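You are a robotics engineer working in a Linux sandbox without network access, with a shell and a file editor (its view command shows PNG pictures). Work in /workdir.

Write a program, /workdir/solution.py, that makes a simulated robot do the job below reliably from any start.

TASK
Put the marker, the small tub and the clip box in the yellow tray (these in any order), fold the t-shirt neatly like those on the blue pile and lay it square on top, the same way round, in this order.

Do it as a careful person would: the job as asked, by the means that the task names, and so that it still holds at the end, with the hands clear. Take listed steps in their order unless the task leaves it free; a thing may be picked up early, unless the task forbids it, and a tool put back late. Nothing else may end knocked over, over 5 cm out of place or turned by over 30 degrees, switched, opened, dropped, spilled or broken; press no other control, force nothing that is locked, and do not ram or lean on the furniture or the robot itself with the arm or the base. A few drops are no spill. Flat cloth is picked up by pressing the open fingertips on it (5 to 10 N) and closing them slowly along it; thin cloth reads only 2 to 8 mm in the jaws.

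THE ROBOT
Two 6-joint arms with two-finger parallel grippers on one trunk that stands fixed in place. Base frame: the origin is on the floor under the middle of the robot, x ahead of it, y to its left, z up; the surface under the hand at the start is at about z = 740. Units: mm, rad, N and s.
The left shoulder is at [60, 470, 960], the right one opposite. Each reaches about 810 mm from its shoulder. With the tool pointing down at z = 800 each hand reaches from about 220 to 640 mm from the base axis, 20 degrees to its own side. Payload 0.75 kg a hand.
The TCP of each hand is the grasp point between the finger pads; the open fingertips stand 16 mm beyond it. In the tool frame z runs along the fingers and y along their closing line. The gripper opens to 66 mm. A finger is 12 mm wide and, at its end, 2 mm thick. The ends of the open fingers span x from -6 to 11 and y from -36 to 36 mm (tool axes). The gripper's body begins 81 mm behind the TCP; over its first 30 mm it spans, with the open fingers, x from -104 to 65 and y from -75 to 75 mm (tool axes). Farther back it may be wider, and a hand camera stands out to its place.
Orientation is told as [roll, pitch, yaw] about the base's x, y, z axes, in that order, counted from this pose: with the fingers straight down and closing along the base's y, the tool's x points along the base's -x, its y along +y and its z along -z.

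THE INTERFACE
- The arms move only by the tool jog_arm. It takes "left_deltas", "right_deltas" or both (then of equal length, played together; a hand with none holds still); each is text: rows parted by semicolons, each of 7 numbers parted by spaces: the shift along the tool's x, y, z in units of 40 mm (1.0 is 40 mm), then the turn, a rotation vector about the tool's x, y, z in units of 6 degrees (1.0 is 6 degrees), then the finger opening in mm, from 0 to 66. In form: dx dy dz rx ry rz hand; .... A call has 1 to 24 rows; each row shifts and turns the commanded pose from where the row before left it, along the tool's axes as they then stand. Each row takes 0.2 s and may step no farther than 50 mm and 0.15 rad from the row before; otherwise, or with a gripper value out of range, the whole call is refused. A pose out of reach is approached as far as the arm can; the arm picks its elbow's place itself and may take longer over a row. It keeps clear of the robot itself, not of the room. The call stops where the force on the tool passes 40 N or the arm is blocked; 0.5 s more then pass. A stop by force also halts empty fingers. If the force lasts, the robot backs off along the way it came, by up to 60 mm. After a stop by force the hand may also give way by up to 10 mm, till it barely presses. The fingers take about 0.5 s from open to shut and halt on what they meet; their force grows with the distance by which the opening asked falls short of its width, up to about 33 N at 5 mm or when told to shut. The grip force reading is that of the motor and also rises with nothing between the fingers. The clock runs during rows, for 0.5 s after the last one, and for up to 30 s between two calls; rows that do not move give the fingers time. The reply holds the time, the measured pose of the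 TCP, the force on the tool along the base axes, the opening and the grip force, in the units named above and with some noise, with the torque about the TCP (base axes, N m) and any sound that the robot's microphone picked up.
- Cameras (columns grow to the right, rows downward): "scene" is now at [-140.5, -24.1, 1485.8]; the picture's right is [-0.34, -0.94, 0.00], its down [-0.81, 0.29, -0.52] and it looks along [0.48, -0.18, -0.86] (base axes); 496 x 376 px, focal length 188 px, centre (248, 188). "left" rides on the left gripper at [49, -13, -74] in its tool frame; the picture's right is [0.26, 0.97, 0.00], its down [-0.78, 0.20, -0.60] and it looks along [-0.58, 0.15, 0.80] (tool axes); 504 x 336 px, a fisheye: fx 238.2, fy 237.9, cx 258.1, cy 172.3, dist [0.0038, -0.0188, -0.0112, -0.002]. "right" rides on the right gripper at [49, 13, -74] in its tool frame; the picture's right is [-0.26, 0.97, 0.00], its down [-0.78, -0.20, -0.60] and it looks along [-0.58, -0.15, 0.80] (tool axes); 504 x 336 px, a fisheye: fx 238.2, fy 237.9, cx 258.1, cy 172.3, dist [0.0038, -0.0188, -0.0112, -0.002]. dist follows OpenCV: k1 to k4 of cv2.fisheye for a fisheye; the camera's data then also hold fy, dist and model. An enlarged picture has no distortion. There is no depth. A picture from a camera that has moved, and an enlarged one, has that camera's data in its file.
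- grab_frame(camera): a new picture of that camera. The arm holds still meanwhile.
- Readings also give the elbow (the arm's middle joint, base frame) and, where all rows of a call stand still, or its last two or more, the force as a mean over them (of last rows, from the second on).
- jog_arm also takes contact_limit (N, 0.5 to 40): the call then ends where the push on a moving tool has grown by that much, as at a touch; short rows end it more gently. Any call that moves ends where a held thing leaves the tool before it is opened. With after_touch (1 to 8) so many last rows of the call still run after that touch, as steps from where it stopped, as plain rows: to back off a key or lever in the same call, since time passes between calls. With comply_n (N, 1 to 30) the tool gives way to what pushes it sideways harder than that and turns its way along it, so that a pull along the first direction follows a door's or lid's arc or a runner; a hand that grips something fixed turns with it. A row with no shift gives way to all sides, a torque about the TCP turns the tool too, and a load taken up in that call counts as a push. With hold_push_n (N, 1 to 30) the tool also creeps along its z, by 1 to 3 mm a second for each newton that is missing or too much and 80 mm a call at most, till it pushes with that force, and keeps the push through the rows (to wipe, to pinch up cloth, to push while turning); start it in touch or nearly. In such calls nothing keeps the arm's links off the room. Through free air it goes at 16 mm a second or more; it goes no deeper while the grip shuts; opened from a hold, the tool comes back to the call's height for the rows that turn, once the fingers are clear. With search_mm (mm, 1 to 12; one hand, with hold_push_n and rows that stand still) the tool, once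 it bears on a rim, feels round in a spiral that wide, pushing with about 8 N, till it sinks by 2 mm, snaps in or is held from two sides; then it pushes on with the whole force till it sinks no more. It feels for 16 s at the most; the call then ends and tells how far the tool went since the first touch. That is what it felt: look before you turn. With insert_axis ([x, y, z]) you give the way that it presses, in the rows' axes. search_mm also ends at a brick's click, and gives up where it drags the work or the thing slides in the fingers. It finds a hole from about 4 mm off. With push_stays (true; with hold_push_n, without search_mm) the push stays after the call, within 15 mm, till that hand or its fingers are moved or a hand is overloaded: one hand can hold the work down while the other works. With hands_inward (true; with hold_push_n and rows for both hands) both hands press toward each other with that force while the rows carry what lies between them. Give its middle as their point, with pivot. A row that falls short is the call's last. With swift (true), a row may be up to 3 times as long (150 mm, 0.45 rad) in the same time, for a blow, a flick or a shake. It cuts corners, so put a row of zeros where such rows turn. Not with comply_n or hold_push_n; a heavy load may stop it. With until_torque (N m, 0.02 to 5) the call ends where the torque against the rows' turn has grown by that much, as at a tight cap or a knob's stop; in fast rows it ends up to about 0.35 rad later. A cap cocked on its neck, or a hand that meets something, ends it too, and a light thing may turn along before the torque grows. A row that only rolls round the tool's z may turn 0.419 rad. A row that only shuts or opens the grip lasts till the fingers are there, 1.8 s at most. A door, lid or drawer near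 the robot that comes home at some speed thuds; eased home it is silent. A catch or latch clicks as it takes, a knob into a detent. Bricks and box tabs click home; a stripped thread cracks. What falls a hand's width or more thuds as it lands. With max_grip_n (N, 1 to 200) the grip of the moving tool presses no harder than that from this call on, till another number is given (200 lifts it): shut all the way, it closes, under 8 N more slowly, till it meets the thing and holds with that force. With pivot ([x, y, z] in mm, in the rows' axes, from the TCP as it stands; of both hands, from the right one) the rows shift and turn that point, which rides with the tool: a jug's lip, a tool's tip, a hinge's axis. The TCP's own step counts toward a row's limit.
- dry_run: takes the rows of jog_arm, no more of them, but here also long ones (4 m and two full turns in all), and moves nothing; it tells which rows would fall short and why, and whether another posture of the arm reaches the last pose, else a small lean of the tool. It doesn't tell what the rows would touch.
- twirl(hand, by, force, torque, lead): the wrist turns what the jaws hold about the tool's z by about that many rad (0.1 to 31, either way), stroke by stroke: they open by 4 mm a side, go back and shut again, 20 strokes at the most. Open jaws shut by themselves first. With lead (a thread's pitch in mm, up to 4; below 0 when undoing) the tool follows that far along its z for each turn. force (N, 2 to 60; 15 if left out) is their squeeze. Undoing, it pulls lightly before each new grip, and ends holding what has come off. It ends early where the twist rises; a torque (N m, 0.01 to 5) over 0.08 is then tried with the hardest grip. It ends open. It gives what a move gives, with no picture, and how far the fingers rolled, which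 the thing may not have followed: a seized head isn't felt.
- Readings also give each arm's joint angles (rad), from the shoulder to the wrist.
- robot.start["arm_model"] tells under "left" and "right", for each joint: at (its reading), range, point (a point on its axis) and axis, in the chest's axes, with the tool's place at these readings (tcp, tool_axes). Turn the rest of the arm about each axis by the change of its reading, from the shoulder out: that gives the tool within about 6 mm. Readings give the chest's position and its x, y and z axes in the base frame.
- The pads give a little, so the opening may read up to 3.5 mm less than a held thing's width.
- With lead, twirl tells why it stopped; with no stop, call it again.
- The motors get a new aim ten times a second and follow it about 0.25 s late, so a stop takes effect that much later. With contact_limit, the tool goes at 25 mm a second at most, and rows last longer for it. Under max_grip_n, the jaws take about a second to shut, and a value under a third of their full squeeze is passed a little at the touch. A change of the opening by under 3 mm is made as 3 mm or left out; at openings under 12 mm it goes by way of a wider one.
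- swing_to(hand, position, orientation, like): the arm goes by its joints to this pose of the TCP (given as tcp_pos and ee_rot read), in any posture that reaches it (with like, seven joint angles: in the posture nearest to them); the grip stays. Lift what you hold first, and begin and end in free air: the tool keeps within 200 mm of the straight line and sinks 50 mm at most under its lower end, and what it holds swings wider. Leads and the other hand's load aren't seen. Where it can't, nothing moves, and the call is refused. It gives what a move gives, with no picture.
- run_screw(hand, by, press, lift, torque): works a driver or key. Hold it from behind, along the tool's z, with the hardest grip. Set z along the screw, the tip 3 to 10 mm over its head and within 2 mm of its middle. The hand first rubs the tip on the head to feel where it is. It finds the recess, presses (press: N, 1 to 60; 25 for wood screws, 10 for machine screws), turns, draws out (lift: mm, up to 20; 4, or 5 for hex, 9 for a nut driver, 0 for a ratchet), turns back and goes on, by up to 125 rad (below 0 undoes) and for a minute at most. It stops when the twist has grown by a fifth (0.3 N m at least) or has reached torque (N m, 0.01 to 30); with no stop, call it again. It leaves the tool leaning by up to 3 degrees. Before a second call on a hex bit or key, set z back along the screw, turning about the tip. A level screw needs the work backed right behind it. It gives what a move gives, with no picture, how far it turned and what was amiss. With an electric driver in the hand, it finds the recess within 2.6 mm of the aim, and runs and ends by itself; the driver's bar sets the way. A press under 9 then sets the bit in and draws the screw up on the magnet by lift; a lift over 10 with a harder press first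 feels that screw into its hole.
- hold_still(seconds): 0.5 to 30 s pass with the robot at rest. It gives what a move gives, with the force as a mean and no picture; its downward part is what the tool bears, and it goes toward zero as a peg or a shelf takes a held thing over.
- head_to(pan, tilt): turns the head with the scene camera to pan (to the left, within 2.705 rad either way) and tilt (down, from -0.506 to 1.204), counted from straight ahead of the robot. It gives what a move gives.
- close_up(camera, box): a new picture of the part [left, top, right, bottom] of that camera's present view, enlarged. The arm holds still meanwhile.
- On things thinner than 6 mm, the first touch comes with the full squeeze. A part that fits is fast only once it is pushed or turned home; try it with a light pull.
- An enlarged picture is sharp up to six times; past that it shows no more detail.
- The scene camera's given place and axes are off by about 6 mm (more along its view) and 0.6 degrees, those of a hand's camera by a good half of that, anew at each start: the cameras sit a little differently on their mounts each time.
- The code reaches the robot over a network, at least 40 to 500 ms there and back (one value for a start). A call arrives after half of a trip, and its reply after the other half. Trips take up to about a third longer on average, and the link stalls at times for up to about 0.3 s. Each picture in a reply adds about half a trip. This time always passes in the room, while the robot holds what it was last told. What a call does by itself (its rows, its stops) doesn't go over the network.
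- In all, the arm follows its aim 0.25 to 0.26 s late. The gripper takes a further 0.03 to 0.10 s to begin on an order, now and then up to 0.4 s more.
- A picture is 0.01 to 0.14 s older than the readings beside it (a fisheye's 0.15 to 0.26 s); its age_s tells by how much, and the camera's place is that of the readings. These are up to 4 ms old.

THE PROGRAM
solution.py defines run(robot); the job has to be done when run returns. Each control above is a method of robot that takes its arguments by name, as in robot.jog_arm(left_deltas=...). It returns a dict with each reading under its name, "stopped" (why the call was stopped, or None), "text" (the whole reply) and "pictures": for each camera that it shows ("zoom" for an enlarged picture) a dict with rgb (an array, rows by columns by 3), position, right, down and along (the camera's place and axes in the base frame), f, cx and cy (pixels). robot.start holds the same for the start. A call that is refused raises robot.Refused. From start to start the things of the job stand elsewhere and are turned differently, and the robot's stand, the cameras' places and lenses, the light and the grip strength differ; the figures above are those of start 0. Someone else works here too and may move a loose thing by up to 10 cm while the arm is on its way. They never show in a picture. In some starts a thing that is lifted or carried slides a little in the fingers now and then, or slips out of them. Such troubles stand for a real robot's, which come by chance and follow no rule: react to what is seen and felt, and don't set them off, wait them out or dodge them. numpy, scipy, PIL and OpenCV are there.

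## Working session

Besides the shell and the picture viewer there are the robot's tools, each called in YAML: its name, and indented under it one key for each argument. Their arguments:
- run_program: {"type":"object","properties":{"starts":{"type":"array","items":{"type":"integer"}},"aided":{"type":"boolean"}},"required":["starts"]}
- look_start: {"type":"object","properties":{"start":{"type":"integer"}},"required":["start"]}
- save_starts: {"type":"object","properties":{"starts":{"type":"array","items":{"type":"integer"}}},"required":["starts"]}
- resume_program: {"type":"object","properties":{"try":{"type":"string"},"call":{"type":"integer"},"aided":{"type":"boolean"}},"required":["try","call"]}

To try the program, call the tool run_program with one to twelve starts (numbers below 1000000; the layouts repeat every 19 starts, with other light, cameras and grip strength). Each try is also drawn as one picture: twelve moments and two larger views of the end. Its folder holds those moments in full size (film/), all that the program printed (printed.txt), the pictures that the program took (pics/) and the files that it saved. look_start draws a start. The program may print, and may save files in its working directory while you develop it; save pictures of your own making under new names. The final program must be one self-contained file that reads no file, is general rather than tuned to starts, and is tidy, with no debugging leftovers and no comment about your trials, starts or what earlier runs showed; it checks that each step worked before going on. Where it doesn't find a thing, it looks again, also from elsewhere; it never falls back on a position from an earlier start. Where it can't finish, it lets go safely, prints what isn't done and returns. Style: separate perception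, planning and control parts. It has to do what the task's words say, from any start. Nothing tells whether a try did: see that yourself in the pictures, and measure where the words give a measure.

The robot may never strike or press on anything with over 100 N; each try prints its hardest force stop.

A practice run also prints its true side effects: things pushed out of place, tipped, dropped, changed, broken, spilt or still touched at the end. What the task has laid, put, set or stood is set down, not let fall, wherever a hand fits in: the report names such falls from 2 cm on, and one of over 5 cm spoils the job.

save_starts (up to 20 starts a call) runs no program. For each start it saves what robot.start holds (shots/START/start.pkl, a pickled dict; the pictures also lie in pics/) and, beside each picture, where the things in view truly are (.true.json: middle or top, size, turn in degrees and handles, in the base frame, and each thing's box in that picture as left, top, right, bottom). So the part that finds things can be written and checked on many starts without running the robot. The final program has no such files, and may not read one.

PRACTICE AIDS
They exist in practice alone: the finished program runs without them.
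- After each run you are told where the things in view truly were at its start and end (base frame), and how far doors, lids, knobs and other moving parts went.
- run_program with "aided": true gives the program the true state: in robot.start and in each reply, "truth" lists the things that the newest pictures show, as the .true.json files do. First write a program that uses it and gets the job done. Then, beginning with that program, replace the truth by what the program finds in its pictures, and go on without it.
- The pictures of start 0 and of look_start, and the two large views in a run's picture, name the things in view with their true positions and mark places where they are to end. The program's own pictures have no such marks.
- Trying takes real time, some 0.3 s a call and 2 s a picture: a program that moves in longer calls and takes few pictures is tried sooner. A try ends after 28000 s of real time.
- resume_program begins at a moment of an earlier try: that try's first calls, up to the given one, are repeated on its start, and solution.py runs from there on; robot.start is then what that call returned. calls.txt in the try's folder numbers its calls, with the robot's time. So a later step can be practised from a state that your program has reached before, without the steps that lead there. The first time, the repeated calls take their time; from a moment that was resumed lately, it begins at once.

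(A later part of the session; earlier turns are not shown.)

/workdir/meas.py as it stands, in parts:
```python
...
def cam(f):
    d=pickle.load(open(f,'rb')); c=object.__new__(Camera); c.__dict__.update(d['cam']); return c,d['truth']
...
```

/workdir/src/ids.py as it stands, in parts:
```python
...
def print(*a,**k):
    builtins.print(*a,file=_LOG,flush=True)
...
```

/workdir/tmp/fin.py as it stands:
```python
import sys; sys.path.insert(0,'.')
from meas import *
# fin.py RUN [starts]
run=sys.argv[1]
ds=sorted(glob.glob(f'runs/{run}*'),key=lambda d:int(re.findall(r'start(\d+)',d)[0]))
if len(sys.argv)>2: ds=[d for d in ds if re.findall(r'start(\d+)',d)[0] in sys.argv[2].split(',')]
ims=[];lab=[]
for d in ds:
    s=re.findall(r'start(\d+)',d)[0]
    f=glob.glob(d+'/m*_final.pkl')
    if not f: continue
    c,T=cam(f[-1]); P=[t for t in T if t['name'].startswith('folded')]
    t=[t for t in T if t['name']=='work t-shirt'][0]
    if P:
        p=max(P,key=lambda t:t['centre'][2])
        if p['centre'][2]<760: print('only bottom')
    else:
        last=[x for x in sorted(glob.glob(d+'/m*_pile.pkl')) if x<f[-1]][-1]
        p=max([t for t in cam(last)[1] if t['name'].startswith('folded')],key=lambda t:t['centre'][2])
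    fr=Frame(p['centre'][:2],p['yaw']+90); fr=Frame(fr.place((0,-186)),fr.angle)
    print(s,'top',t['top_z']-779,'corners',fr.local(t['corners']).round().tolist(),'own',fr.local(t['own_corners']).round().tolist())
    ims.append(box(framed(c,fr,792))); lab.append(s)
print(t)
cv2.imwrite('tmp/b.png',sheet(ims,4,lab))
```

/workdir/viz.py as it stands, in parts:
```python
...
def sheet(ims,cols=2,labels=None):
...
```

```bash
cd /workdir && sed -n '/Folding.shake_out/,$p' runs/024_start20/log.txt | sed "s/'insert_axis': \[[^]]*\]//" | cut -c1-330 | head -60; for d in runs/02[34]_*; do echo -n "$d "; sed -n '/Folding.shake_out/,/=> shake_out/p' $d/log.txt | grep -o 'w[0-9.]* ' | tr '\n' ' ' | cut -c1-200; echo; done
```

```text
## Folding.shake_out () call 113 t 149.2 real 146
## Folding.see (4) call 113 t 149.2 real 146
=> see (<<run_path>.Cloth object at 0x7f523af3f620>, None)
## Folding.pinch ({left:H(411,-12;-41;[ 4. -4.]), right:H(316,-405;-22;[-9.  4.])}, {left:1.5, right:1.5}, None) call 115 t 149.2 real 148
  #116 t=154.3 r=151 n=6 {'swift': True} L[415.  -5. 846.] e[ 3.  8. -4.] a[ 1. -0.  1.] F[-4.  7. -1.] w56.4 R[ 317. -407.  850.] e[ 1. -2. -0.] a[-0.  0.  0.] F[ 2. -1.  2.] w55.9 
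  #117 t=155.6 r=153 n=2 {} L[417.  -9. 777.] e[6. 4. 2.] a[ 0. -1.  0.] F[ 2. -2.  2.] w56.4 R[ 317. -405.  776.] e[ 1. -0.  1.] a[-0.  0.  0.] F[1. 1. 2.] w55.9 
  #118 t=156.6 r=160 n=1 {} L[413. -13. 774.] e[ 1. -0. -1.] a[-0. -0.  0.] F[ 2. -2.  2.] w56.4 
  #119 t=158.1 r=172 n=2 {} L[412. -14. 746.] e[ 1. -2.  4.] a[-0. -1.  0.] F[-2.  3.  6.] w56.4 R[ 318. -404.  744.] e[2. 1. 2.] a[-0.  0.  0.] F[ 0. -1. 10.] w56.2 
  #120 t=159.7 r=185 n=3 {'hold_push_n': 10, } L[412. -15. 745.] e[ 1. -3.  3.] a[-0. -0.  0.] F[-4.  8. 10.] w56.2 R[ 318. -404.  744.] e[2. 1. 2.] a[-0.  0.  0.] F[ 1. -1. 14.] w56.2 
  #121 t=165.7 r=254 n=2 {'max_grip_n': 200, 'hold_push_n': 10, } L[413. -19. 745.] e[ 1. -3. -0.] a[-1. -1. -0.] F[-2.  2. 11.] w4.3 R[ 318. -405.  744.] e[ 0. -0. -0.] a[ 0. -0.  0.] F[ 2. -0. 14.] w4.6 
  #122 t=167.4 r=273 n=4 {} L[406.  -7. 766.] e[ -7.  12. -34.] a[2. 1. 0.] F[ 3. -3. -2.] w4.3 R[ 308. -404.  788.] e[-10.   1. -11.] a[ 0.  2. -0.] F[-1. -1. -3.] w4.1 
=> pinch {left:H(411,-12;-41;[ 4. -4.]), right:H(316,-405;-22;[-9.  4.])}
  #125 t=172.2 r=329 n=9 {'swift': True} L[ 492.  168. 1396.] e[ 12. -14. -24.] a[ 2.  2. -1.] F[ 0. -1. -4.] w4.1 R[ 493. -338. 1398.] e[ 13.   4. -22.] a[-1.  4.  1.] F[ 1.  1. -3.] w3.1 
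  #126 t=177.7 r=379 n=23 {} L[299. 329. 844.] e[-1. -3.  4.] a[-1. -0. -0.] F[ 1. -3.  2.] w3.8 R[ 297. -189.  844.] e[-3.  3.  4.] a[0. 0. 0.] F[-1.  3.  1.] w3.1 
  #127 t=179.9 r=401 n=16 {} L[398. 331. 837.] e[0. 0. 0.] a[0. 0. 0.] F[-1. -0. -0.] w3.8 R[ 387. -192.  830.] e[0. 0. 0.] a[0. 0. 0.] F[2. 2. 1.] w0.0 stopped in row 4 (right hand): the held thing left the tool; the commanded pose is now the measured one
!! Folding shake_out Mishap('the t-shirt is not in both hands')
## Folding.put_down () call 127 t 179.9 real 401
  #128 t=181.2 r=412 n=1 {} R[ 387. -192.  830.] e[-1.  0.  0.] a[0. 0. 0.] F[-0. -0. -1.] w40.1 
  #129 t=182.7 r=422 n=3 {} R[ 385. -195.  931.] e[-3. -3. -9.] a[-1.  1.  0.] F[-1.  0. -2.] w40.1 
  #130 t=184.0 r=432 n=2 {} L[446. 330. 842.] e[-4. -0.  5.] a[0. 0. 0.] F[-6.  2. -0.] w3.8 
  #131 t=185.5 r=444 n=3 {} L[454. 328. 784.] e[ 4. -3.  9.] a[-0. -1.  0.] F[ 1. -1.  2.] w3.8 
  #132 t=187.0 r=482 n=2 {} L[454. 328. 783.] e[ 4. -3.  8.] a[-0. -1.  0.] F[ 1. -0.  2.] w39.8 
  #133 t=188.4 r=498 n=3 {} L[448. 331. 902.] e[ -2.   1. -13.] a[0. 1. 0.] F[-1. -0. -2.] w39.8 
=> put_down None
## Folding.shake_out () call 133 t 188.4 real 498
## Folding.see (4) call 133 t 188.4 real 498
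  #134 t=190.0 r=508 n=3 {'swift': True} L[344. 477. 975.] e[ 4. -3. -5.] a[-0.  0.  0.] F[4. 0. 0.] w39.8 R[ 340. -480.  975.] e[ 0.  0. -5.] a[1. 0. 0.] F[ 5. -0.  1.] w40.1 
!! Folding see Failure('the t-shirt is not to be seen')
!! Folding shake_out Failure('the t-shirt is not to be seen')
## Folding.put_down () call 136 t 190.0 real 518
=> put_down None
## Pile.put_back () call 136 t 190.0 real 518
## Pile.find ([ 560.5 -750.9]) call 136 t 190.0 real 518
  #137 t=192.8 r=537 n=3 {'swift': True} R[ 131. -716. 1060.] e[  1.   4. -10.] a[ 1. -1.  1.] F[-3.  3. -3.] w40.1 
=> find F(561,-751;7.4)
PILE []
=> put_back None
## Tidying.slide (F(352,154;5.0)) call 139 t 192.8 real 548
## Tidying.find (tray) call 139 t 192.8 real 548
=> find F(791,467;89.9)
## Tidying.find (tray, [790.9 466.6], 250) call 140 t 192.8 real 554
=> find F(790,467;-89.3)
  #142 t=197.5 r=583 n=5 {'swift': True} L[679. 464. 878.] e[-3. -2.  8.] a[-0.  0. -0.] F[-6. -0.  0.] w29.8 
  #143 t=199.0 r=597 n=2 {} L[683. 463. 813.] e[ 0. -2. 13.] a[-0. -0.  0.] F[-1.  1.  2.] w29.8 
  #144 t=200.1 r=609 n=1 {} L[680. 463. 795.] e[-2. -2. -5.] a[-0.  1.  0.] F[-11.  -0.  -0.] w29.8 
  #145 t=201.2 r=618 n=1 {} L[683. 465. 795.] e[ 1. -0. -5.] a[-0.  0.  0.] F[ 2. -1. -0.] w29.8 
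  #146 t=202.9 r=629 n=3 {} L[681. 466. 744.] e[-2.  1. -8.] a[-0.  1.  0.] F[ 7.  0. -0.] w29.8 
  #147 t=204.2 r=637 n=1 {'max_grip_n': 200} L[681. 466. 743.] e[-1.  1. -9.] a[-0.  0.  0.] F[10.  0.  4.] w5.0 
  #148 t=208.4 r=669 n=17 {} L[348. 270. 744.] e[  6.   8. -10.] a[ 1. -0.  1.] F[ 4. -2.  1.] w2.6 
  #149 t=209.5 r=677 n=1 {} L[339. 262. 749.] e[-4. -0. -5.] a[ 0.  0. -1.] F[ 3. -2. -6.] w2.6 
  #150 t=210.9 r=687 n=2 {} L[338. 262. 750.] e[-4. -0. -4.] a[ 0.  0. -1.] F[ 2. -2. -3.] w16.6 
  #151 t=212.6 r=698 n=4 {} L[337. 261. 872.] e[-6. -1. -8.] a[ 1.  1. -1.] F[-0.  0. -3.] w16.6 
  #152 t=214.3 r=709 n=3 {'swift': True} L[335. 475. 974.] e[-5. -5. -6.] a[-1.  1. -1.] F[ 1.  1. -4.] w16.6 R[ 339. -481.  977.] e[-1. -1. -3.] a[ 1. -0. -0.] F[-4. -0. -1.] w40.1 
## Tidying.find (tray) call 152 t 214.3 real 709
=> find F(344,156;5.0)
## Tidying.find (tray, [343.6 155.5], 250) call 153 t 214.3 real 711
=> find F(343,156;4.9)
=> slide None
## Tidying.fill () call 154 t 214.3 real 716
=> fill None
runs/023_start0 
runs/023_start10 w55.5  w55.9  w55.5  w55.9  w55.5  w55.9  w55.9  w55.5  w56.2  w55.5  w56.2  w5.9  w3.3  w5.5  w3.3  w5.2  w3.3  w4.1  w3.3  w4.1  w3.3  w40.0  w40.3  w40.0  w40.3  w40.0  w40.3  

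runs/023_start11 w55.5  w56.1  w55.5  w56.1  w55.5  w55.5  w55.5  w56.1  w55.5  w56.1  w7.8  w4.2  w7.5  w3.9  w4.2  w3.9  w4.2  w3.9  w4.2  w3.9  w40.2  w39.9  w40.2  w39.9  w40.2  w39.9  

runs/023_start12 w55.9  w55.9  w55.9  w55.9  w55.9  w55.9  w55.9  w55.9  w56.1  w55.9  w56.1  w6.2  w3.2  w3.7  w3.0  w3.5  w3.0  w3.5  w3.0  w3.5  w3.0  w40.5  w39.8  w40.5  w39.8  w40.5  w39.8  

runs/023_start13 
runs/023_start16 w55.4  w55.9  w55.4  w55.9  w55.4  w55.4  w55.4  w56.1  w55.4  w56.1  w7.1  w3.4  w4.2  w3.4  w4.2  w3.1  w4.2  w2.7  w4.2  w2.7  w40.1  w39.8  w40.1  w39.8  w40.1  w39.8  

runs/023_start2 w55.4  w56.0  w55.4  w56.0  w55.4  w55.4  w56.0  w55.4  w56.0  w55.7  w55.7  w3.9  w3.4  w3.9  w3.4  w3.6  w3.1  w3.6  w3.1  w3.6  w2.8  w39.5  w39.8  w39.5  w39.8  w39.5  w39.8  

runs/023_start3 w55.6  w55.9  w55.6  w55.9  w55.6  w55.6  w55.6  w55.9  w55.6  w56.1  w4.9  w3.6  w4.9  w3.6  w4.8  w3.1  w5.3  w3.1  w4.9  w2.9  w40.0  w40.0  w40.0  w40.0  w40.0  w40.0  

runs/023_start4 w55.4  w56.1  w55.4  w56.1  w55.4  w56.1  w55.4  w55.4  w56.1  w55.6  w56.1  w4.2  w4.8  w4.2  w2.7  w3.8  w2.5  w3.8  w2.5  w3.8  w2.5  w39.9  w40.3  w39.9  w40.5  w39.9  w40.5  

runs/023_start6 w55.7  w56.0  w55.7  w56.0  w55.7  w55.7  w56.0  w55.7  w56.0  w5.4  w3.8  w5.4  w3.5  w5.1  w3.5  w4.8  w3.5  w4.8  w3.5  w39.7  w40.3  w39.7  w40.3  w39.7  w40.3  

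runs/023_start7 w56.3  w56.0  w56.3  w56.0  w56.3  w56.3  w56.0  w56.3  w56.0  w5.9  w5.9  w5.6  w5.2  w4.9  w4.5  w4.5  w4.5  w4.5  w4.5  w39.5  w39.5  w39.5  w39.5  w39.5  w39.5  

runs/023_start9 w55.4  w56.0  w55.4  w56.0  w55.4  w55.4  w55.4  w56.0  w55.4  w56.0  w4.8  w2.8  w4.8  w2.5  w4.5  w2.5  w4.5  w2.8  w4.5  w2.5  w40.3  w39.5  w40.3  w39.5  w40.3  w39.5  

runs/024_start19 w55.4  w56.0  w55.4  w56.0  w55.4  w56.0  w55.4  w56.3  w55.4  w56.0  w8.1  w5.2  w4.6  w5.2  w4.1  w5.2  w4.1  w4.9  w4.1  w4.6  w40.0  w39.7  w40.0  w39.7  

runs/024_start20 w56.4  w55.9  w56.4  w55.9  w56.4  w56.4  w56.2  w56.2  w56.2  w4.3  w4.6  w4.3  w4.1  w4.1  w3.1  w3.8  w3.1  w3.8  w0.0  w  w  w40.1  w40.1  w3.8  w3.8  w39.8  w39.8  w39.8  w40.1  w40.1  w29.8  w29

runs/024_start21 w55.9  w55.9  w55.9  w55.9  w55.9  w55.9  w55.9  w55.5  w56.2  w7.8  w3.3  w7.0  w3.3  w4.1  w3.3  w4.1  w3.3  w4.1  w3.3  w40.0  w40.3  w40.0  w40.3  

runs/024_start22 w55.6  w55.9  w55.6  w55.9  w55.6  w55.6  w55.6  w55.9  w55.6  w56.2  w5.4  w3.2  w5.1  w3.2  w5.1  w3.8  w5.1  w3.5  w4.9  w2.7  w40.0  w39.7  w40.0  w39.7  

runs/024_start23 w56.0  w56.0  w56.0  w56.0  w56.0  w56.0  w56.0  w56.0  w56.0  w56.0  w7.6  w3.2  w4.2  w3.2  w4.2  w3.0  w4.2  w2.6  w4.2  w2.4  w40.2  w40.4  w40.2  w40.4  

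runs/024_start24 w55.6  w55.9  w55.6  w55.9  w55.5  w55.5  w55.6  w56.1  w55.5  w55.9  w8.2  w6.5  w7.6  w3.1  w3.9  w2.9  w3.8  w2.9  w3.6  w2.9  w39.6  w39.9  w39.6  w39.9  

runs/024_start25 w55.6  w55.9  w55.6  w55.9  w55.6  w55.6  w55.6  w56.1  w55.6  w56.1  w4.6  w3.9  w4.5  w3.8  w4.3  w2.9  w4.0  w2.5  w4.0  w2.5  w40.0  w40.5  w40.0  w40.5  

runs/024_start26 w55.7  w55.9  w55.7  w55.9  w55.7  w55.7  w55.9  w55.4  w55.9  w6.2  w3.6  w6.0  w3.6  w4.8  w3.4  w4.8  w3.1  w4.8  w3.1  w39.6  w40.1  w39.6  w40.1  

runs/024_start27 w55.4  w55.9  w55.4  w55.9  w55.4  w55.4  w55.7  w55.9  w55.4  w55.9  w4.1  w3.0  w4.1  w3.0  w4.1  w2.8  w4.1  w2.5  w3.9  w2.5  w40.0  w39.6  w40.0  w39.6  

runs/024_start28 
runs/024_start29 w56.3  w56.0  w56.3  w56.0  w56.3  w56.3  w56.3  w56.2  w56.3  w56.2  w6.7  w3.8  w6.4  w3.4  w3.8  w3.2  w3.7  w3.0  w3.7  w3.0  w39.7  w40.2  w39.7  w40.2  

runs/024_start30 w56.3  w56.0  w56.3  w56.0  w56.3  w56.0  w56.3  w56.0  w56.3  w56.0  w6.3  w2.7  w5.9  w2.5  w5.0  w2.2  w5.2  w2.3  w4.9  w2.0  w40.0  w40.0  w40.0  w40.0  
```

```bash
cd /workdir && ls runs/024_start20 runs/024_start20/film; cat runs/024_start20/printed.txt; grep -n -i "left the\|slip" runs/*/log.txt | cut -c1-260 | tail -40
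```

```text
runs/024_start20:
calls.txt
film
film.png
log.txt
m01_cal.pkl
m02_pile.pkl
m03_see.pkl
m04_top.png
m05_pile.pkl
pics
printed.txt
solution.py

runs/024_start20/film:
00_0s.png
01_14s.png
02_33s.png
03_47s.png
04_65s.png
05_82s.png
06_100s.png
07_117s.png
08_137s.png
09_154s.png
10_188s.png
11_216s.png
Not done: the t-shirt is not folded neatly on the pile (the t-shirt is not to be seen).
runs/006_start2/log.txt:10:[up] t=93.2 real=201 stop=stopped in row 23 (right hand): the held thing left the tool; the commanded pose is now the measured one [('stopped in row 23 (right hand)', 'the held thing left the tool; the commanded pose is now the measu
runs/020_start10/log.txt:125:  #130 t=175.7 r=385 n=10 {'swift': True} L[ 492.  176. 1406.] e[0. 0. 0.] a[0. 0. 0.] F[ 2. -1.  3.] w0.0 R[ 497. -342. 1407.] e[0. 0. 0.] a[0. 0. 0.] F[1. 1. 0.] w4.1 stopped in row 10 (left hand): the held thing left the tool; t
runs/024_start20/log.txt:122:  #127 t=179.9 r=401 n=16 {} L[398. 331. 837.] e[0. 0. 0.] a[0. 0. 0.] F[-1. -0. -0.] w3.8 R[ 387. -192.  830.] e[0. 0. 0.] a[0. 0. 0.] F[2. 2. 1.] w0.0 stopped in row 4 (right hand): the held thing left the tool; the commanded pos
```

```bash
cd /workdir && python3 tmp/fin.py 024; python3 tmp/fin.py 023 | head -12; python3 tmp/fin.py 024 > /dev/null
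```

```text
19 top 43.0 corners [[-142.0, 348.0], [-136.0, 27.0], [152.0, 42.0], [138.0, 355.0]] own [[120.0, 59.0], [-22.0, 58.0], [65.0, 149.0], [-25.0, 126.0]]
21 top 46.0 corners [[-134.0, 375.0], [-133.0, 40.0], [155.0, 48.0], [143.0, 353.0]] own [[111.0, 55.0], [10.0, 104.0], [69.0, 172.0], [-2.0, 125.0]]
22 top 54.0 corners [[-129.0, 392.0], [-142.0, 51.0], [132.0, 34.0], [152.0, 358.0]] own [[54.0, 137.0], [-13.0, 152.0], [50.0, 168.0], [-34.0, 168.0]]
23 top 58.0 corners [[-120.0, 373.0], [-133.0, 40.0], [145.0, 38.0], [147.0, 372.0]] own [[93.0, 71.0], [7.0, 89.0], [72.0, 154.0], [11.0, 137.0]]
24 top 51.0 corners [[-127.0, 361.0], [-123.0, 25.0], [182.0, 55.0], [140.0, 357.0]] own [[145.0, 51.0], [14.0, 81.0], [69.0, 164.0], [39.0, 97.0]]
26 top 42.0 corners [[-139.0, 362.0], [-128.0, 27.0], [173.0, 57.0], [142.0, 359.0]] own [[144.0, 50.0], [-17.0, 76.0], [56.0, 160.0], [21.0, 106.0]]
27 top 42.0 corners [[-141.0, 369.0], [-134.0, 40.0], [153.0, 48.0], [145.0, 370.0]] own [[79.0, 63.0], [-8.0, 87.0], [60.0, 163.0], [-29.0, 163.0]]
29 top 43.0 corners [[-121.0, 382.0], [-137.0, 55.0], [163.0, 54.0], [150.0, 361.0]] own [[103.0, 55.0], [-10.0, 93.0], [63.0, 157.0], [-6.0, 134.0]]
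{'name': 'work t-shirt', 'centre': [416.0, -120.0, 791.0], 'corners': [[217.0, -208.0, 809.0], [530.0, -303.0, 781.0], [603.0, -12.0, 778.0], [303.0, 50.0, 800.0]], 'top_z': 822.0, 'own_corners': [[588.0, -70.0, 792.0], [524.0, -170.0, 781.0], [479.0, -84.0, 782.0], [485.0, -156.0, 791.0]], 'lies_open': 0.29, 'neck': [594.0, -160.0, 781.0]}
2 top 46.0 corners [[-141.0, 374.0], [-133.0, 42.0], [145.0, 46.0], [135.0, 367.0]] own [[59.0, 61.0], [-40.0, 79.0], [49.0, 176.0], [8.0, 112.0]]
3 top 37.0 corners [[-156.0, 371.0], [-133.0, 28.0], [131.0, 23.0], [143.0, 382.0]] own [[4.0, 150.0], [-52.0, 92.0], [23.0, 191.0], [-62.0, 170.0]]
4 top 41.0 corners [[-143.0, 361.0], [-141.0, 38.0], [155.0, 51.0], [142.0, 356.0]] own [[53.0, 50.0], [-28.0, 57.0], [58.0, 159.0], [-27.0, 134.0]]
6 top 44.0 corners [[-155.0, 412.0], [-101.0, 0.0], [162.0, 50.0], [141.0, 377.0]] own [[-127.0, 281.0], [-15.0, 394.0], [71.0, 204.0], [38.0, 103.0]]
7 top 28.0 corners [[-38.0, 473.0], [-100.0, 153.0], [194.0, 87.0], [261.0, 401.0]] own [[134.0, 136.0], [28.0, 197.0], [66.0, 237.0], [42.0, 228.0]]
9 top 43.0 corners [[-150.0, 364.0], [-130.0, 32.0], [149.0, 40.0], [135.0, 377.0]] own [[40.0, 89.0], [-16.0, 88.0], [45.0, 192.0], [-37.0, 149.0]]
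10 top 54.0 corners [[-145.0, 429.0], [-136.0, 38.0], [150.0, 54.0], [141.0, 357.0]] own [[-103.0, 244.0], [-32.0, 395.0], [55.0, 170.0], [-18.0, 137.0]]
11 top 43.0 corners [[-151.0, 374.0], [-132.0, 55.0], [140.0, 35.0], [149.0, 370.0]] own [[31.0, 93.0], [-22.0, 114.0], [55.0, 210.0], [-47.0, 155.0]]
12 top 48.0 corners [[-129.0, 383.0], [-133.0, 44.0], [146.0, 35.0], [142.0, 368.0]] own [[62.0, 76.0], [-2.0, 114.0], [67.0, 180.0], [-32.0, 141.0]]
16 top 56.0 corners [[-122.0, 382.0], [-136.0, 10.0], [157.0, 26.0], [142.0, 361.0]] own [[130.0, 84.0], [51.0, 199.0], [64.0, 120.0], [103.0, 103.0]]
{'name': 'work t-shirt', 'centre': [409.0, -120.0, 791.0], 'corners': [[203.0, -200.0, 811.0], [557.0, -316.0, 779.0], [622.0, -30.0, 774.0], [296.0, 48.0, 798.0]], 'top_z': 835.0, 'own_corners': [[559.0, -40.0, 795.0], [427.0, -84.0, 785.0], [506.0, -94.0, 780.0], [533.0, -61.0, 785.0]], 'lies_open': 0.32, 'neck': [609.0, -189.0, 772.0]}
```

View /workdir/tmp/b.png

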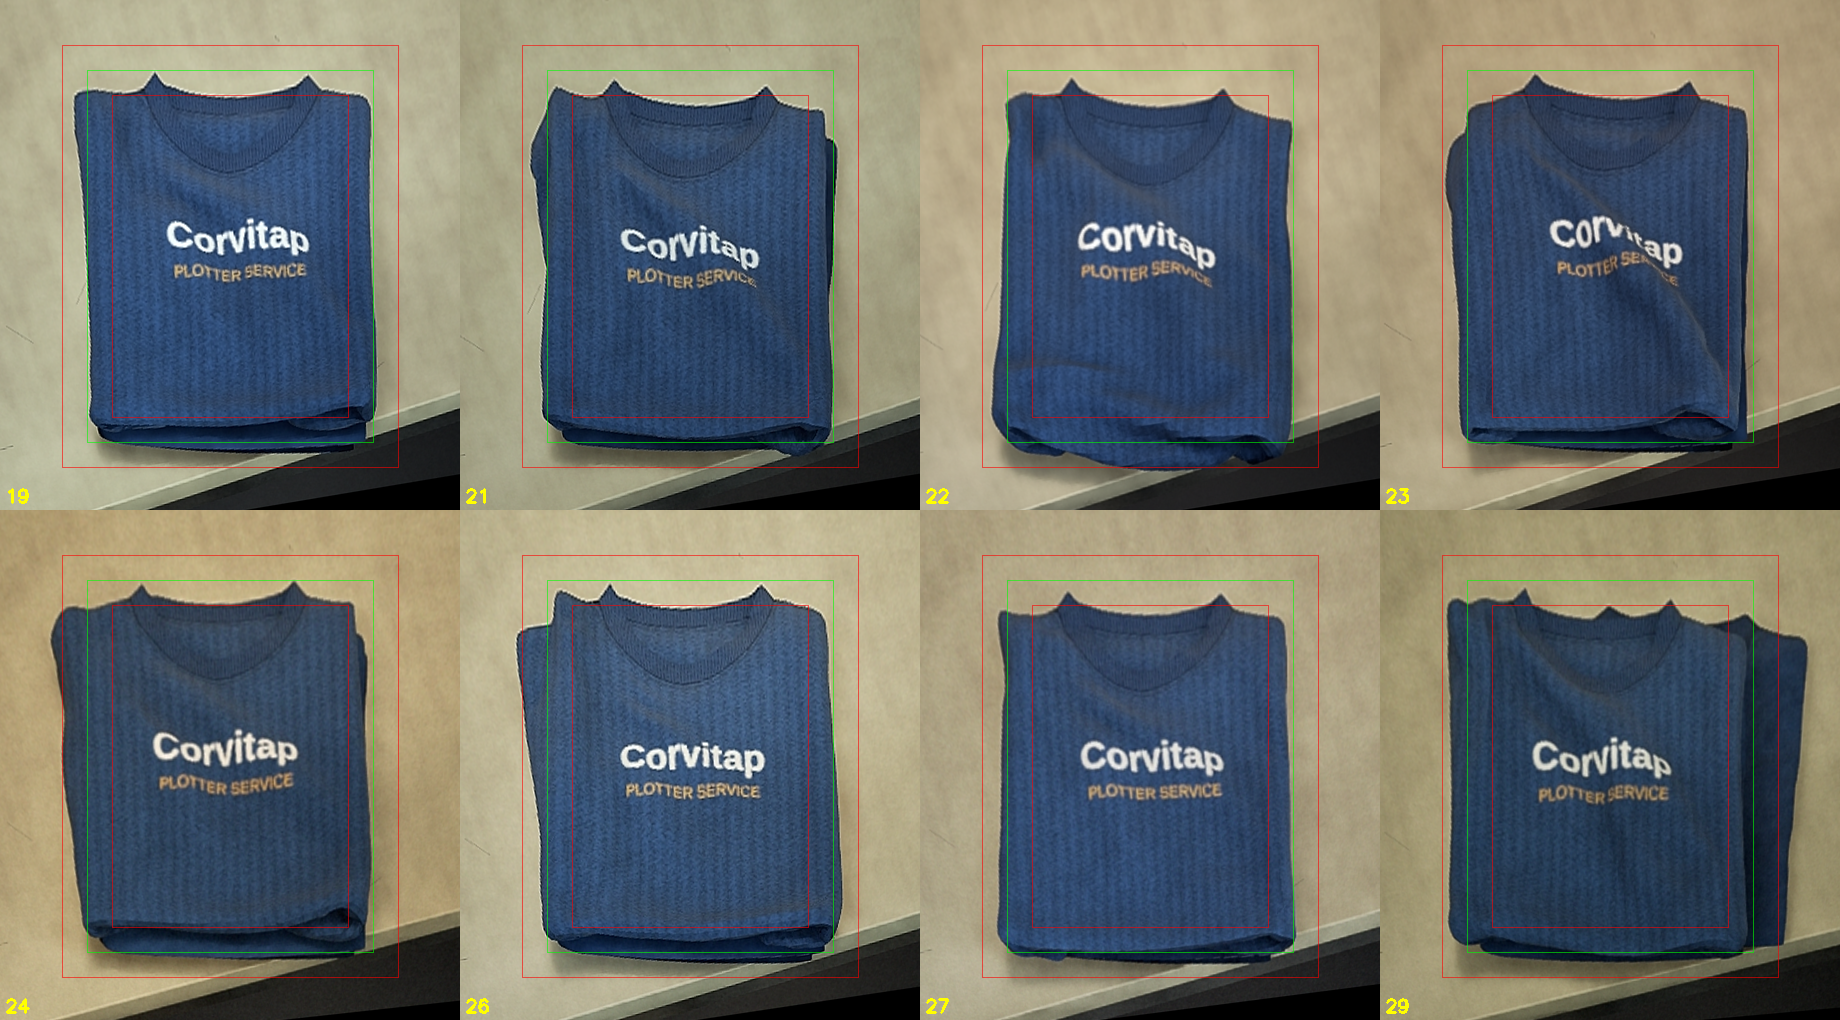

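```bash
cd /workdir && sed -n '/## Folding.lay_on_pile/,$p' runs/024_start29/log.txt | sed "s/'insert_axis': \[[^]]*\]//; s/ a\[[^]]*\]//g" | cut -c1-260 | head -70; grep "PILE\|=> find F" runs/024_start29/log.txt; cat runs/024_start29/printed.txt
```

```text
## Folding.lay_on_pile () call 177 t 214.5 real 833
## Folding.see_folded () call 177 t 214.5 real 833
## Folding.see (12, 180) call 177 t 214.5 real 833
=> see (<<run_path>.Cloth object at 0x7fc2db34a780>, F(217,210;179.3))
=> see_folded (F(217,210;179.3), 372.9)
## Folding.pinch ({left:H(556,67;-181;[26. -0.]), right:H(310,83;7;[23.  3.])}, {left:2.6, right:5.0}, {right:[18.  -0.2]}) call 179 t 214.5 real 834
  #180 t=217.6 r=837 n=8 {'swift': True} L[553.  71. 845.] e[-3.  4. -5.] F[-5.  6.  0.] w64.2 R[308.  76. 846.] e[-2. -7. -4.] F[-2. -6.  0.] w64.2 
  #181 t=218.8 r=841 n=2 {} L[555.  70. 767.] e[-1.  2. -1.] F[ 2. -2.  2.] w64.2 R[310.  81. 771.] e[-1. -2.  3.] F[-1.  3.  3.] w64.0 
  #182 t=219.6 r=849 n=1 {} R[308.  82. 766.] e[-2. -0. -2.] F[-3. -7.  2.] w64.0 
  #183 t=220.6 r=862 n=2 {} L[555.  70. 746.] e[-1.  2.  4.] F[ 1. -1.  5.] w64.2 R[309.  85. 751.] e[-2.  2.  9.] F[-5. -7. 12.] w64.3 
  #184 t=221.8 r=875 n=3 {'hold_push_n': 10, } L[558.  68. 745.] e[2. 0. 3.] F[-8.  6. 10.] w64.3 R[309.  85. 751.] e[-1.  3.  9.] F[-3. -6. 13.] w64.3 
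  #185 t=224.0 r=910 n=2 {'max_grip_n': 200, 'hold_push_n': 10, } L[562.  65. 745.] e[ 5. -3. -0.] F[-2.  1. 10.] w6.6 R[314.  86. 752.] e[5. 1. 0.] F[-0. -3. 11.] w8.6 
  #186 t=225.4 r=932 n=4 {} L[553.  75. 760.] e[-10.  10. -40.] F[-1.  0. -3.] w6.2 R[309.  73. 771.] e[ -5. -13. -36.] F[ 1.  0. -4.] w8.3 
=> pinch {left:H(556,67;-181;[26. -0.]), right:H(310,83;7;[23.  3.])}
  #190 t=236.8 r=1105 n=42 {} L[ 328.   17. 1246.] e[ 5.  3. -3.] F[ 2. -1.  2.] w5.3 R[ 558.  -63. 1243.] e[-3.  5. -6.] F[-9. -4. -3.] w7.7 
  #192 t=238.2 r=1122 n=3 {} L[ 328.   16. 1245.] e[ 5.  2. -4.] F[ 1.  0. -1.] w5.3 R[ 558.  -63. 1243.] e[-3.  5. -6.] F[-9. -2. -4.] w7.7 
  #194 t=246.7 r=1265 n=36 {} L[323.  27. 796.] e[ -4.   2. -15.] F[ 8. -8. -1.] w5.1 R[559. -57. 811.] e[-6.  0.  0.] F[-1.  1.  2.] w7.7 
  #195 t=252.5 r=1346 n=2 {} L[323.  28. 796.] e[ -3.   4. -15.] F[ 3. -3.  1.] w22.2 R[560. -58. 808.] e[-4. -0. -3.] F[0. 0. 2.] w21.6 
  #196 t=254.1 r=1368 n=5 {} L[331.  45. 925.] e[ -1.   1. -26.] F[ 0. -0. -2.] w22.2 R[569. -41. 921.] e[ -0.  -3. -30.] F[8. 4. 0.] w21.6 
  #197 t=256.6 r=1374 n=9 {'swift': True} L[340. 476. 972.] e[-0. -4. -8.] F[ 5. -1.  2.] w22.2 R[ 342. -477.  974.] e[ 2.  3. -6.] F[ 4. -0.  0.] w21.6 
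LAID F(623,-173;-14.1) print in pile frame [ 20.3 -12.9] 2.0
=> lay_on_pile None
## Pile.put_back () call 198 t 256.6 real 1375
## Pile.find ([ 426.5 -137. ]) call 198 t 256.6 real 1375
=> find F(426,-138;-16.6)
PILE [([436.0, -138.0, 769.0], -14.0), ([458.0, -201.0, 749.0], -18.0)]
## Pile.push (left, (F(381,25;-16.6), F(363,-0;-12.1), F(348,-27;-7.7), F(334,-55;-3.3), F(322,-83;1.1), F(313,-113;5.5), F(306,-143;9.9))) call 199 t 256.6 real 1376
  #200 t=258.7 r=1377 n=5 {'swift': True} L[392.  77. 917.] e[-4.  4. -3.] F[-5.  4.  0.] w65.9 
  #201 t=259.9 r=1378 n=3 {} L[393.  67. 788.] e[-0.  1.  3.] F[1. 0. 2.] w65.9 
  #202 t=260.9 r=1379 n=2 {} L[389.  67. 750.] e[-3.  3. -2.] F[-3.  3.  1.] w65.9 
  #203 t=261.7 r=1380 n=1 {} L[393.  64. 751.] e[-0.  1. -1.] F[-4.  3.  3.] w65.9 
  #204 t=265.1 r=1422 n=14 {} L[ 309. -140.  753.] e[3. 3. 0.] F[-4. 10.  3.] w65.9 
  #205 t=266.7 r=1436 n=5 {} L[ 298. -100.  906.] e[  0.  -1. -27.] F[-1. -1. -2.] w65.9 
=> push None
## Pile.find ([ 418.6 -268.6]) call 205 t 266.7 real 1436
  #206 t=268.4 r=1438 n=5 {'swift': True} L[340. 470. 970.] e[  0. -10. -10.] F[ 1.  1. -2.] w65.9 
=> find F(429,-272;12.6)
PILE [([436.0, -257.0, 769.0], 15.0), ([472.0, -273.0, 749.0], 0.0)]
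## Pile.push (right, (F(368,-139;12.6), F(373,-193;16.2), F(381,-248;19.7), F(393,-302;23.3), F(408,-355;26.9), F(426,-407;30.4), F(447,-457;34.0))) call 207 t 268.4 real 1439
  #208 t=270.1 r=1441 n=4 {'swift': True} R[358. -95. 918.] e[ 1. -5. -2.] F[-3. -4.  0.] w65.6 
  #209 t=271.4 r=1442 n=3 {} R[357. -98. 789.] e[-2. -1.  4.] F[1. 0. 2.] w65.6 
  #210 t=272.3 r=1442 n=1 {} R[357. -99. 780.] e[-1. -1. -5.] F[-4. -6.  1.] w65.6 
  #211 t=273.1 r=1443 n=1 {} R[358. -98. 781.] e[-1. -1. -4.] F[-3. -5.  0.] w65.6 
  #212 t=274.1 r=1444 n=2 {} R[360. -98. 755.] e[1. 2. 3.] F[0. 2. 2.] w65.6 
  #213 t=274.9 r=1445 n=1 {} R[ 360. -100.  751.] e[ 0. -1. -1.] F[1. 2. 2.] w65.6 
  #214 t=279.5 r=1525 n=20 {} R[ 443. -454.  752.] e[-4.  3. -1.] F[-5.  1.  4.] w65.4 
  #215 t=281.1 r=1539 n=5 {} R[ 421. -423.  918.] e[ -1.  -3. -15.] F[ 0. -0. -2.] w65.6 
=> push None
## Pile.find ([ 552.5 -558.8]) call 215 t 281.1 real 1539
  #216 t=282.7 r=1541 n=4 {'swift': True} R[ 135. -720. 1062.] e[ 5.  0. -8.] F[-2.  3. -2.] w65.6 
=> find F(583,-566;42.8)
PILE []
## Pile.push (right, (F(551,-400;42.8), F(586,-419;37.2), F(618,-442;31.6), F(648,-467;26.0), F(676,-496;20.3), F(700,-527;14.7), F(722,-560;9.1))) call 217 t 282.7 real 1541
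  #218 t=284.8 r=1543 n=6 {'swift': True} R[ 513. -365.  914.] e[-4. -2. -6.] F[-5. -1. -1.] w65.6 
  #219 t=286.0 r=1546 n=3 {} R[ 517. -368.  784.] e[-6.  1. -1.] F[-4. -1.  1.] w65.6 
  #220 t=286.8 r=1553 n=1 {} R[ 524. -369.  783.] e[ 1. -0. -2.] F[-4. -1.  1.] w65.4 
  #221 t=287.8 r=1564 n=2 {} R[ 525. -371.  752.] e[ 1. -1.  0.] F[-3. -1. -0.] w65.6 
  #222 t=291.2 r=1625 n=14 {} R[ 736. -543.  771.] e[14. 16. 18.] F[-7.  6. 14.] w65.1 
  #223 t=292.8 r=1635 n=5 {} R[ 719. -519.  903.] e[  5.  -4. -30.] F[ 1. -0. -2.] w65.6 
=> push None
## Pile.find ([ 655.9 -715.1]) call 223 t 292.8 real 1635
  #224 t=294.8 r=1637 n=6 {'swift': True} R[ 137. -723. 1064.] e[ 7. -3. -6.] F[-2.  1. -3.] w65.6 
=> find F(645,-721;1.8)
PILE []
## Pile.push (right, (F(730,-575;1.8), F(733,-583;0.5), F(736,-592;-0.7), F(739,-600;-2.0), F(742,-609;-3.3), F(745,-617;-4.6), F(747,-626;-5.8))) call 225 t 294.8 real 1638
  #226 t=297.5 r=1640 n=7 {'swift': True} R[ 736. -528.  918.] e[ 8. -3. -2.] F[-9. -1. -1.] w65.6 
  #227 t=298.8 r=1641 n=3 {} R[ 732. -531.  784.] e[ 4.  2. -1.] F[2. 0. 1.] w65.6 
  #228 t=299.6 r=1641 n=1 {} R[ 723. -534.  763.] e[ -5.  -1. -22.] F[10.  1. -2.] w65.6 
  #229 t=300.4 r=1642 n=1 {} R[ 726. -534.  775.] e[ -2.  -1. -10.] F[-0. -1. -3.] w65.6 
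  #230 t=301.6 r=1643 n=2 {} R[ 729. -534.  759.] e[0. 1. 7.] F[6. 2. 3.] w65.8 
=> find F(343,158;1.4)
=> find F(343,158;1.5)
=> find F(343,158;1.5)
=> find F(608,-732;-10.4)
PILE []
=> find F(343,158;1.5)
=> find F(343,158;1.5)
=> find F(343,158;1.2)
=> find F(798,461;-89.9)
=> find F(797,462;89.9)
=> find F(608,-733;-10.5)
PILE []
=> find F(440,-144;-13.4)
PILE [([443.0, -145.0, 769.0], -13.0), ([475.0, -208.0, 749.0], -16.0)]
=> find F(427,-137;-16.1)
PILE [([429.0, -138.0, 769.0], -16.0), ([458.0, -200.0, 749.0], -18.0)]
=> find F(426,-138;-16.6)
PILE [([436.0, -138.0, 769.0], -14.0), ([458.0, -201.0, 749.0], -18.0)]
=> find F(429,-272;12.6)
PILE [([436.0, -257.0, 769.0], 15.0), ([472.0, -273.0, 749.0], 0.0)]
=> find F(583,-566;42.8)
PILE []
=> find F(645,-721;1.8)
PILE []
=> find F(637,-774;-8.9)
PILE []
=> find F(798,461;89.7)
=> find F(797,462;89.8)
=> find F(328,160;0.9)
=> find F(328,160;0.7)
=> find F(343,160;1.0)
=> find F(343,160;0.8)
Not done: the pile is not where it stood (the pile is not back in its place).
```

View /workdir/runs/024_start29/film.png

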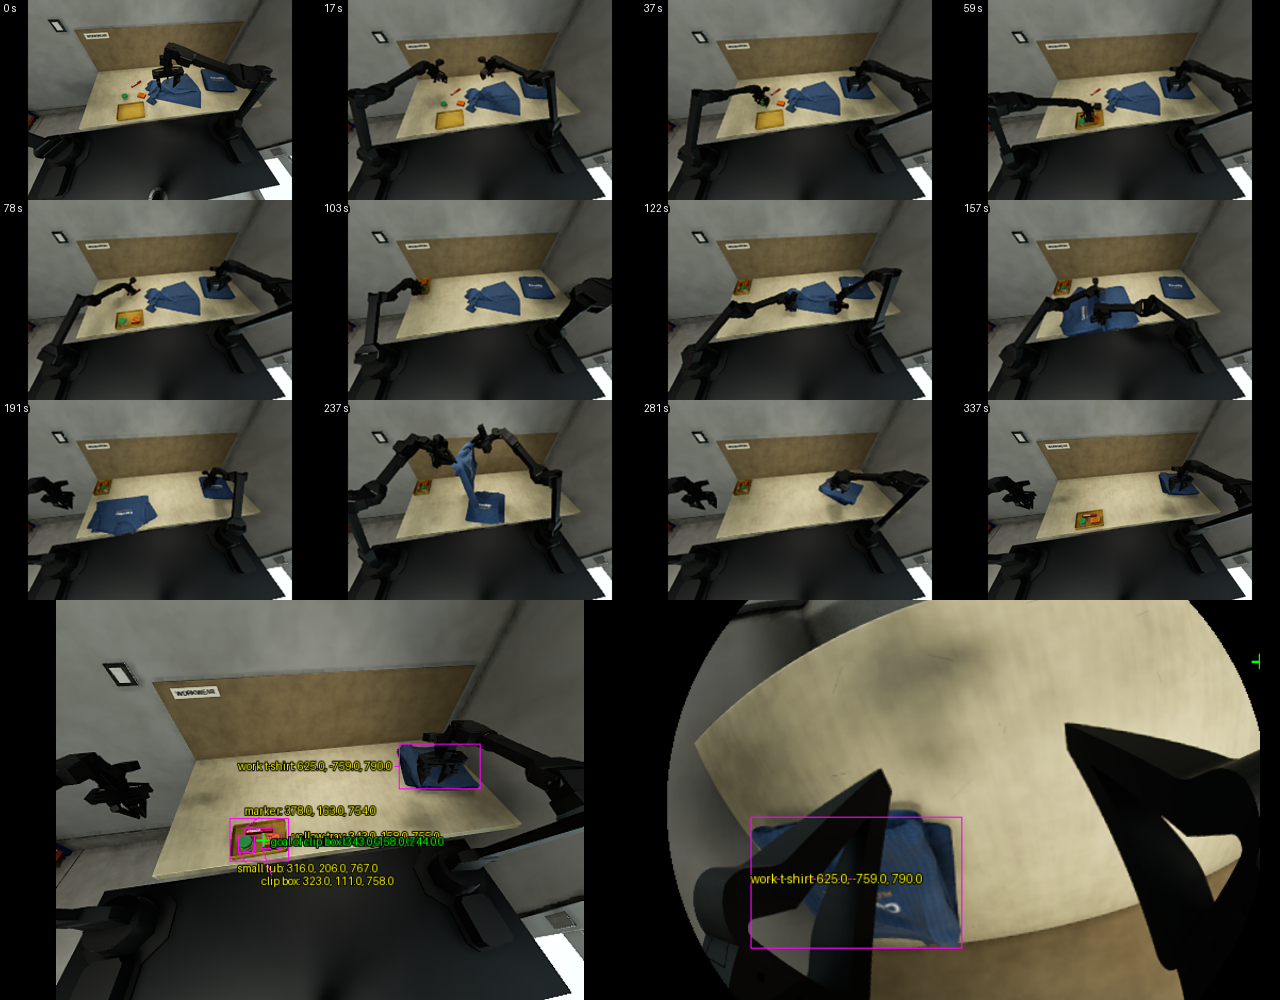

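```bash
cd /workdir && for d in $(ls -d runs/02[34]_* | sort -V); do echo "$d: $(grep 'PILE \[(' $d/log.txt | python3 -c "
import sys,numpy as np
o=[]
for l in sys.stdin:
    P=eval(l[5:])
    if len(P)==2: o.append(f'{np.subtract(P[1][0],P[0][0])[:2]}{P[1][1]-P[0][1]:+.0f}')
print(' '.join(o))") home $(grep -m1 -A3 '## Pile.find' $d/log.txt | grep '=> find')"; done; grep -A14 "## Body.drag ({right" runs/024_start29/log.txt | sed "s/'insert_axis': \[[^]]*\]//" | cut -c1-230 | head -50
```

```text
runs/023_start0:  home 
runs/023_start2: [15.  6.]-2 home => find F(547,-739;-0.9)
runs/023_start3: [16. -7.]-2 home => find F(592,-720;9.5)
runs/023_start4: [14.  7.]-3 home => find F(555,-736;8.6)
runs/023_start6: [14.  7.]-3 [15.  6.]-3 home => find F(590,-759;12.3)
runs/023_start7: [16. -1.]-3 home => find F(534,-760;-6.9)
runs/023_start9: [15.  6.]-2 home => find F(530,-719;-16.4)
runs/023_start10: [15.  4.]-3 home => find F(610,-733;-10.2)
runs/023_start11: [16.  3.]-2 home => find F(632,-721;2.3)
runs/023_start12: [15.  5.]-2 home => find F(619,-742;5.3)
runs/023_start13:  home 
runs/023_start16: [14.  5.]-2 [15.  5.]-3 home => find F(579,-738;15.4)
runs/024_start19: [14.  5.]-2 [14.  5.]-2 [14. 13.]-3 home => find F(507,-755;-4.3)
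runs/024_start20:  home => find F(561,-751;7.7)
runs/024_start21: [16. -8.]-2 [16. -8.]-2 [21. 11.]-5 home => find F(547,-740;-1.2)
runs/024_start22: [15.  5.]-2 [15.  5.]-2 [16. 17.]-4 home => find F(593,-720;9.8)
runs/024_start23: [14.  7.]-2 [14.  7.]-2 [15. 21.]-5 home => find F(559,-737;8.6)
runs/024_start24: [17. -3.]-3 [17.  0.]-2 [17.  0.]-2 [16.  4.]-3 home => find F(548,-704;-14.5)
runs/024_start25: [14. -2.]-2 [14. -2.]-1 [14. -2.]-1 [16. -2.]-2 home => find F(596,-760;13.0)
runs/024_start26: [16.  4.]-2 [16.  4.]-2 [14. 14.]-4 home => find F(531,-762;-6.5)
runs/024_start27: [15.  3.]-2 [15.  6.]-2 [15.  6.]-2 [13. 15.]-5 home => find F(632,-752;-10.4)
runs/024_start28:  home 
runs/024_start29: [ 32. -63.]-3 [ 29. -62.]-2 [ 22. -63.]-4 [ 36. -16.]-15 home => find F(608,-732;-10.4)
runs/024_start30: [14.  5.]-2 [14.  5.]-2 [15.  4.]-2 home => find F(623,-719;4.1)
## Body.drag ({right:H(583,-620;20;[0. 0.])}, {right:H(410,-21;16;[0. 0.])}, 39.0, 66.0) call 155 t 185.4 real 752
  #156 t=187.3 r=754 n=5 {'swift': True} R[ 581. -621.  905.] e[-3. -1. -4.] a[ 1.  0. -1.] F[-7.  3. -2.] w65.4 
  #157 t=188.5 r=755 n=3 {} R[ 581. -622.  806.] e[-2. -2.  1.] a[ 1.  0. -0.] F[ 1. -1.  1.] w65.4 
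  #158 t=189.5 r=756 n=2 {} R[ 581. -622.  780.] e[-2. -1.  2.] a[ 1.  0. -0.] F[0. 0. 8.] w65.4 
  #159 t=190.9 r=758 n=4 {'hold_push_n': 8, } R[ 581. -622.  777.] e[-2. -2. -1.] a[ 1. -0. -0.] F[-3.  0.  8.] w65.3 
  #161 t=197.6 r=783 n=27 {'hold_push_n': 8, } R[417. -27. 779.] e[ 7. -6.  1.] a[ 1. -1. -0.] F[-3. -9.  9.] w65.9 
  #162 t=198.8 r=791 n=3 {} R[409. -26. 869.] e[ -9.   1. -30.] a[-2.  1. -0.] F[ 1. -0. -1.] w65.4 
=> drag None
## Pile.find ([ 428. -135.]) call 163 t 199.6 real 794
  #164 t=201.2 r=795 n=4 {'swift': True} R[ 345. -477.  972.] e[ 5.  3. -8.] a[1. 1. 0.] F[ 4. -0.  0.] w65.4 
=> find F(440,-144;-13.4)
PILE [([443.0, -145.0, 769.0], -13.0), ([475.0, -208.0, 749.0], -16.0)]
## Body.drag ({left:H(354,-31;-60;[ 0. -0.]), right:H(494,-218;30;[0. 0.])}, {left:H(343,-21;-60;[ 0. -0.]), right:H(481,-210;30;[0. 0.])}, 39.0, 20) call 165 t 201.2 real 797
  #166 t=203.6 r=799 n=6 {'swift': True} L[358. -31. 908.] e[ 3.  0. -1.] a[ 0. -1. -0.] F[-5.  9. -1.] w19.2 R[ 490. -220.  906.] e[-4. -1. -3.] a[ 0.  0. -0.] F[-5. -3. -2.] w20.2 
  #167 t=204.8 r=801 n=3 {} L[355. -30. 807.] e[1. 1. 2.] a[ 0. -1. -0.] F[ 1. -2.  1.] w19.2 R[ 492. -218.  809.] e[-3. -0.  4.] a[ 1. -0. -0.] F[0. 0. 2.] w20.2 
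```

```bash
cd /workdir && cat > tmp/pv.py <<'EOF'
import sys; sys.path.insert(0,'.')
from meas import *
d=sys.argv[1]
ims=[];lab=[]
for f in sorted(glob.glob(d+'/m*_pile.pkl')):
    c,T=cam(f); im=c.rgb[:,:,::-1]; s=480/im.shape[1]
    ims.append(cv2.resize(im,None,fx=s,fy=s,interpolation=cv2.INTER_AREA)); lab.append(f.split('/')[-1])
    print(f,im.shape,[(t['name'],t['centre']) for t in T or [] if 'shirt' in t['name']])
cv2.imwrite('tmp/a.png',sheet(ims,4,lab))
EOF
python3 tmp/pv.py runs/024_start29
```

```text
runs/024_start29/m02_pile.pkl (376, 496, 3) [('work t-shirt', [543.0, -171.0, 757.0])]
runs/024_start29/m09_pile.pkl (376, 496, 3) [('work t-shirt', [421.0, 218.0, 747.0])]
runs/024_start29/m10_pile.pkl (376, 496, 3) [('work t-shirt', [421.0, 220.0, 748.0]), ('folded blue t-shirt', [475.0, -208.0, 749.0]), ('folded blue t-shirt', [443.0, -145.0, 769.0])]
runs/024_start29/m11_pile.pkl (376, 496, 3) [('work t-shirt', [420.0, 221.0, 748.0]), ('folded blue t-shirt', [458.0, -200.0, 749.0]), ('folded blue t-shirt', [429.0, -138.0, 769.0])]
runs/024_start29/m16_pile.pkl (376, 496, 3) [('work t-shirt', [416.0, -120.0, 791.0]), ('folded blue t-shirt', [458.0, -201.0, 749.0]), ('folded blue t-shirt', [436.0, -138.0, 769.0])]
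runs/024_start29/m17_pile.pkl (376, 496, 3) [('work t-shirt', [412.0, -258.0, 790.0]), ('folded blue t-shirt', [436.0, -257.0, 769.0]), ('folded blue t-shirt', [472.0, -273.0, 749.0])]
runs/024_start29/m18_pile.pkl (376, 496, 3) [('work t-shirt', [565.0, -560.0, 790.0])]
runs/024_start29/m19_pile.pkl (376, 496, 3) [('work t-shirt', [630.0, -708.0, 790.0])]
runs/024_start29/m20_pile.pkl (376, 496, 3) [('work t-shirt', [625.0, -759.0, 790.0])]
```

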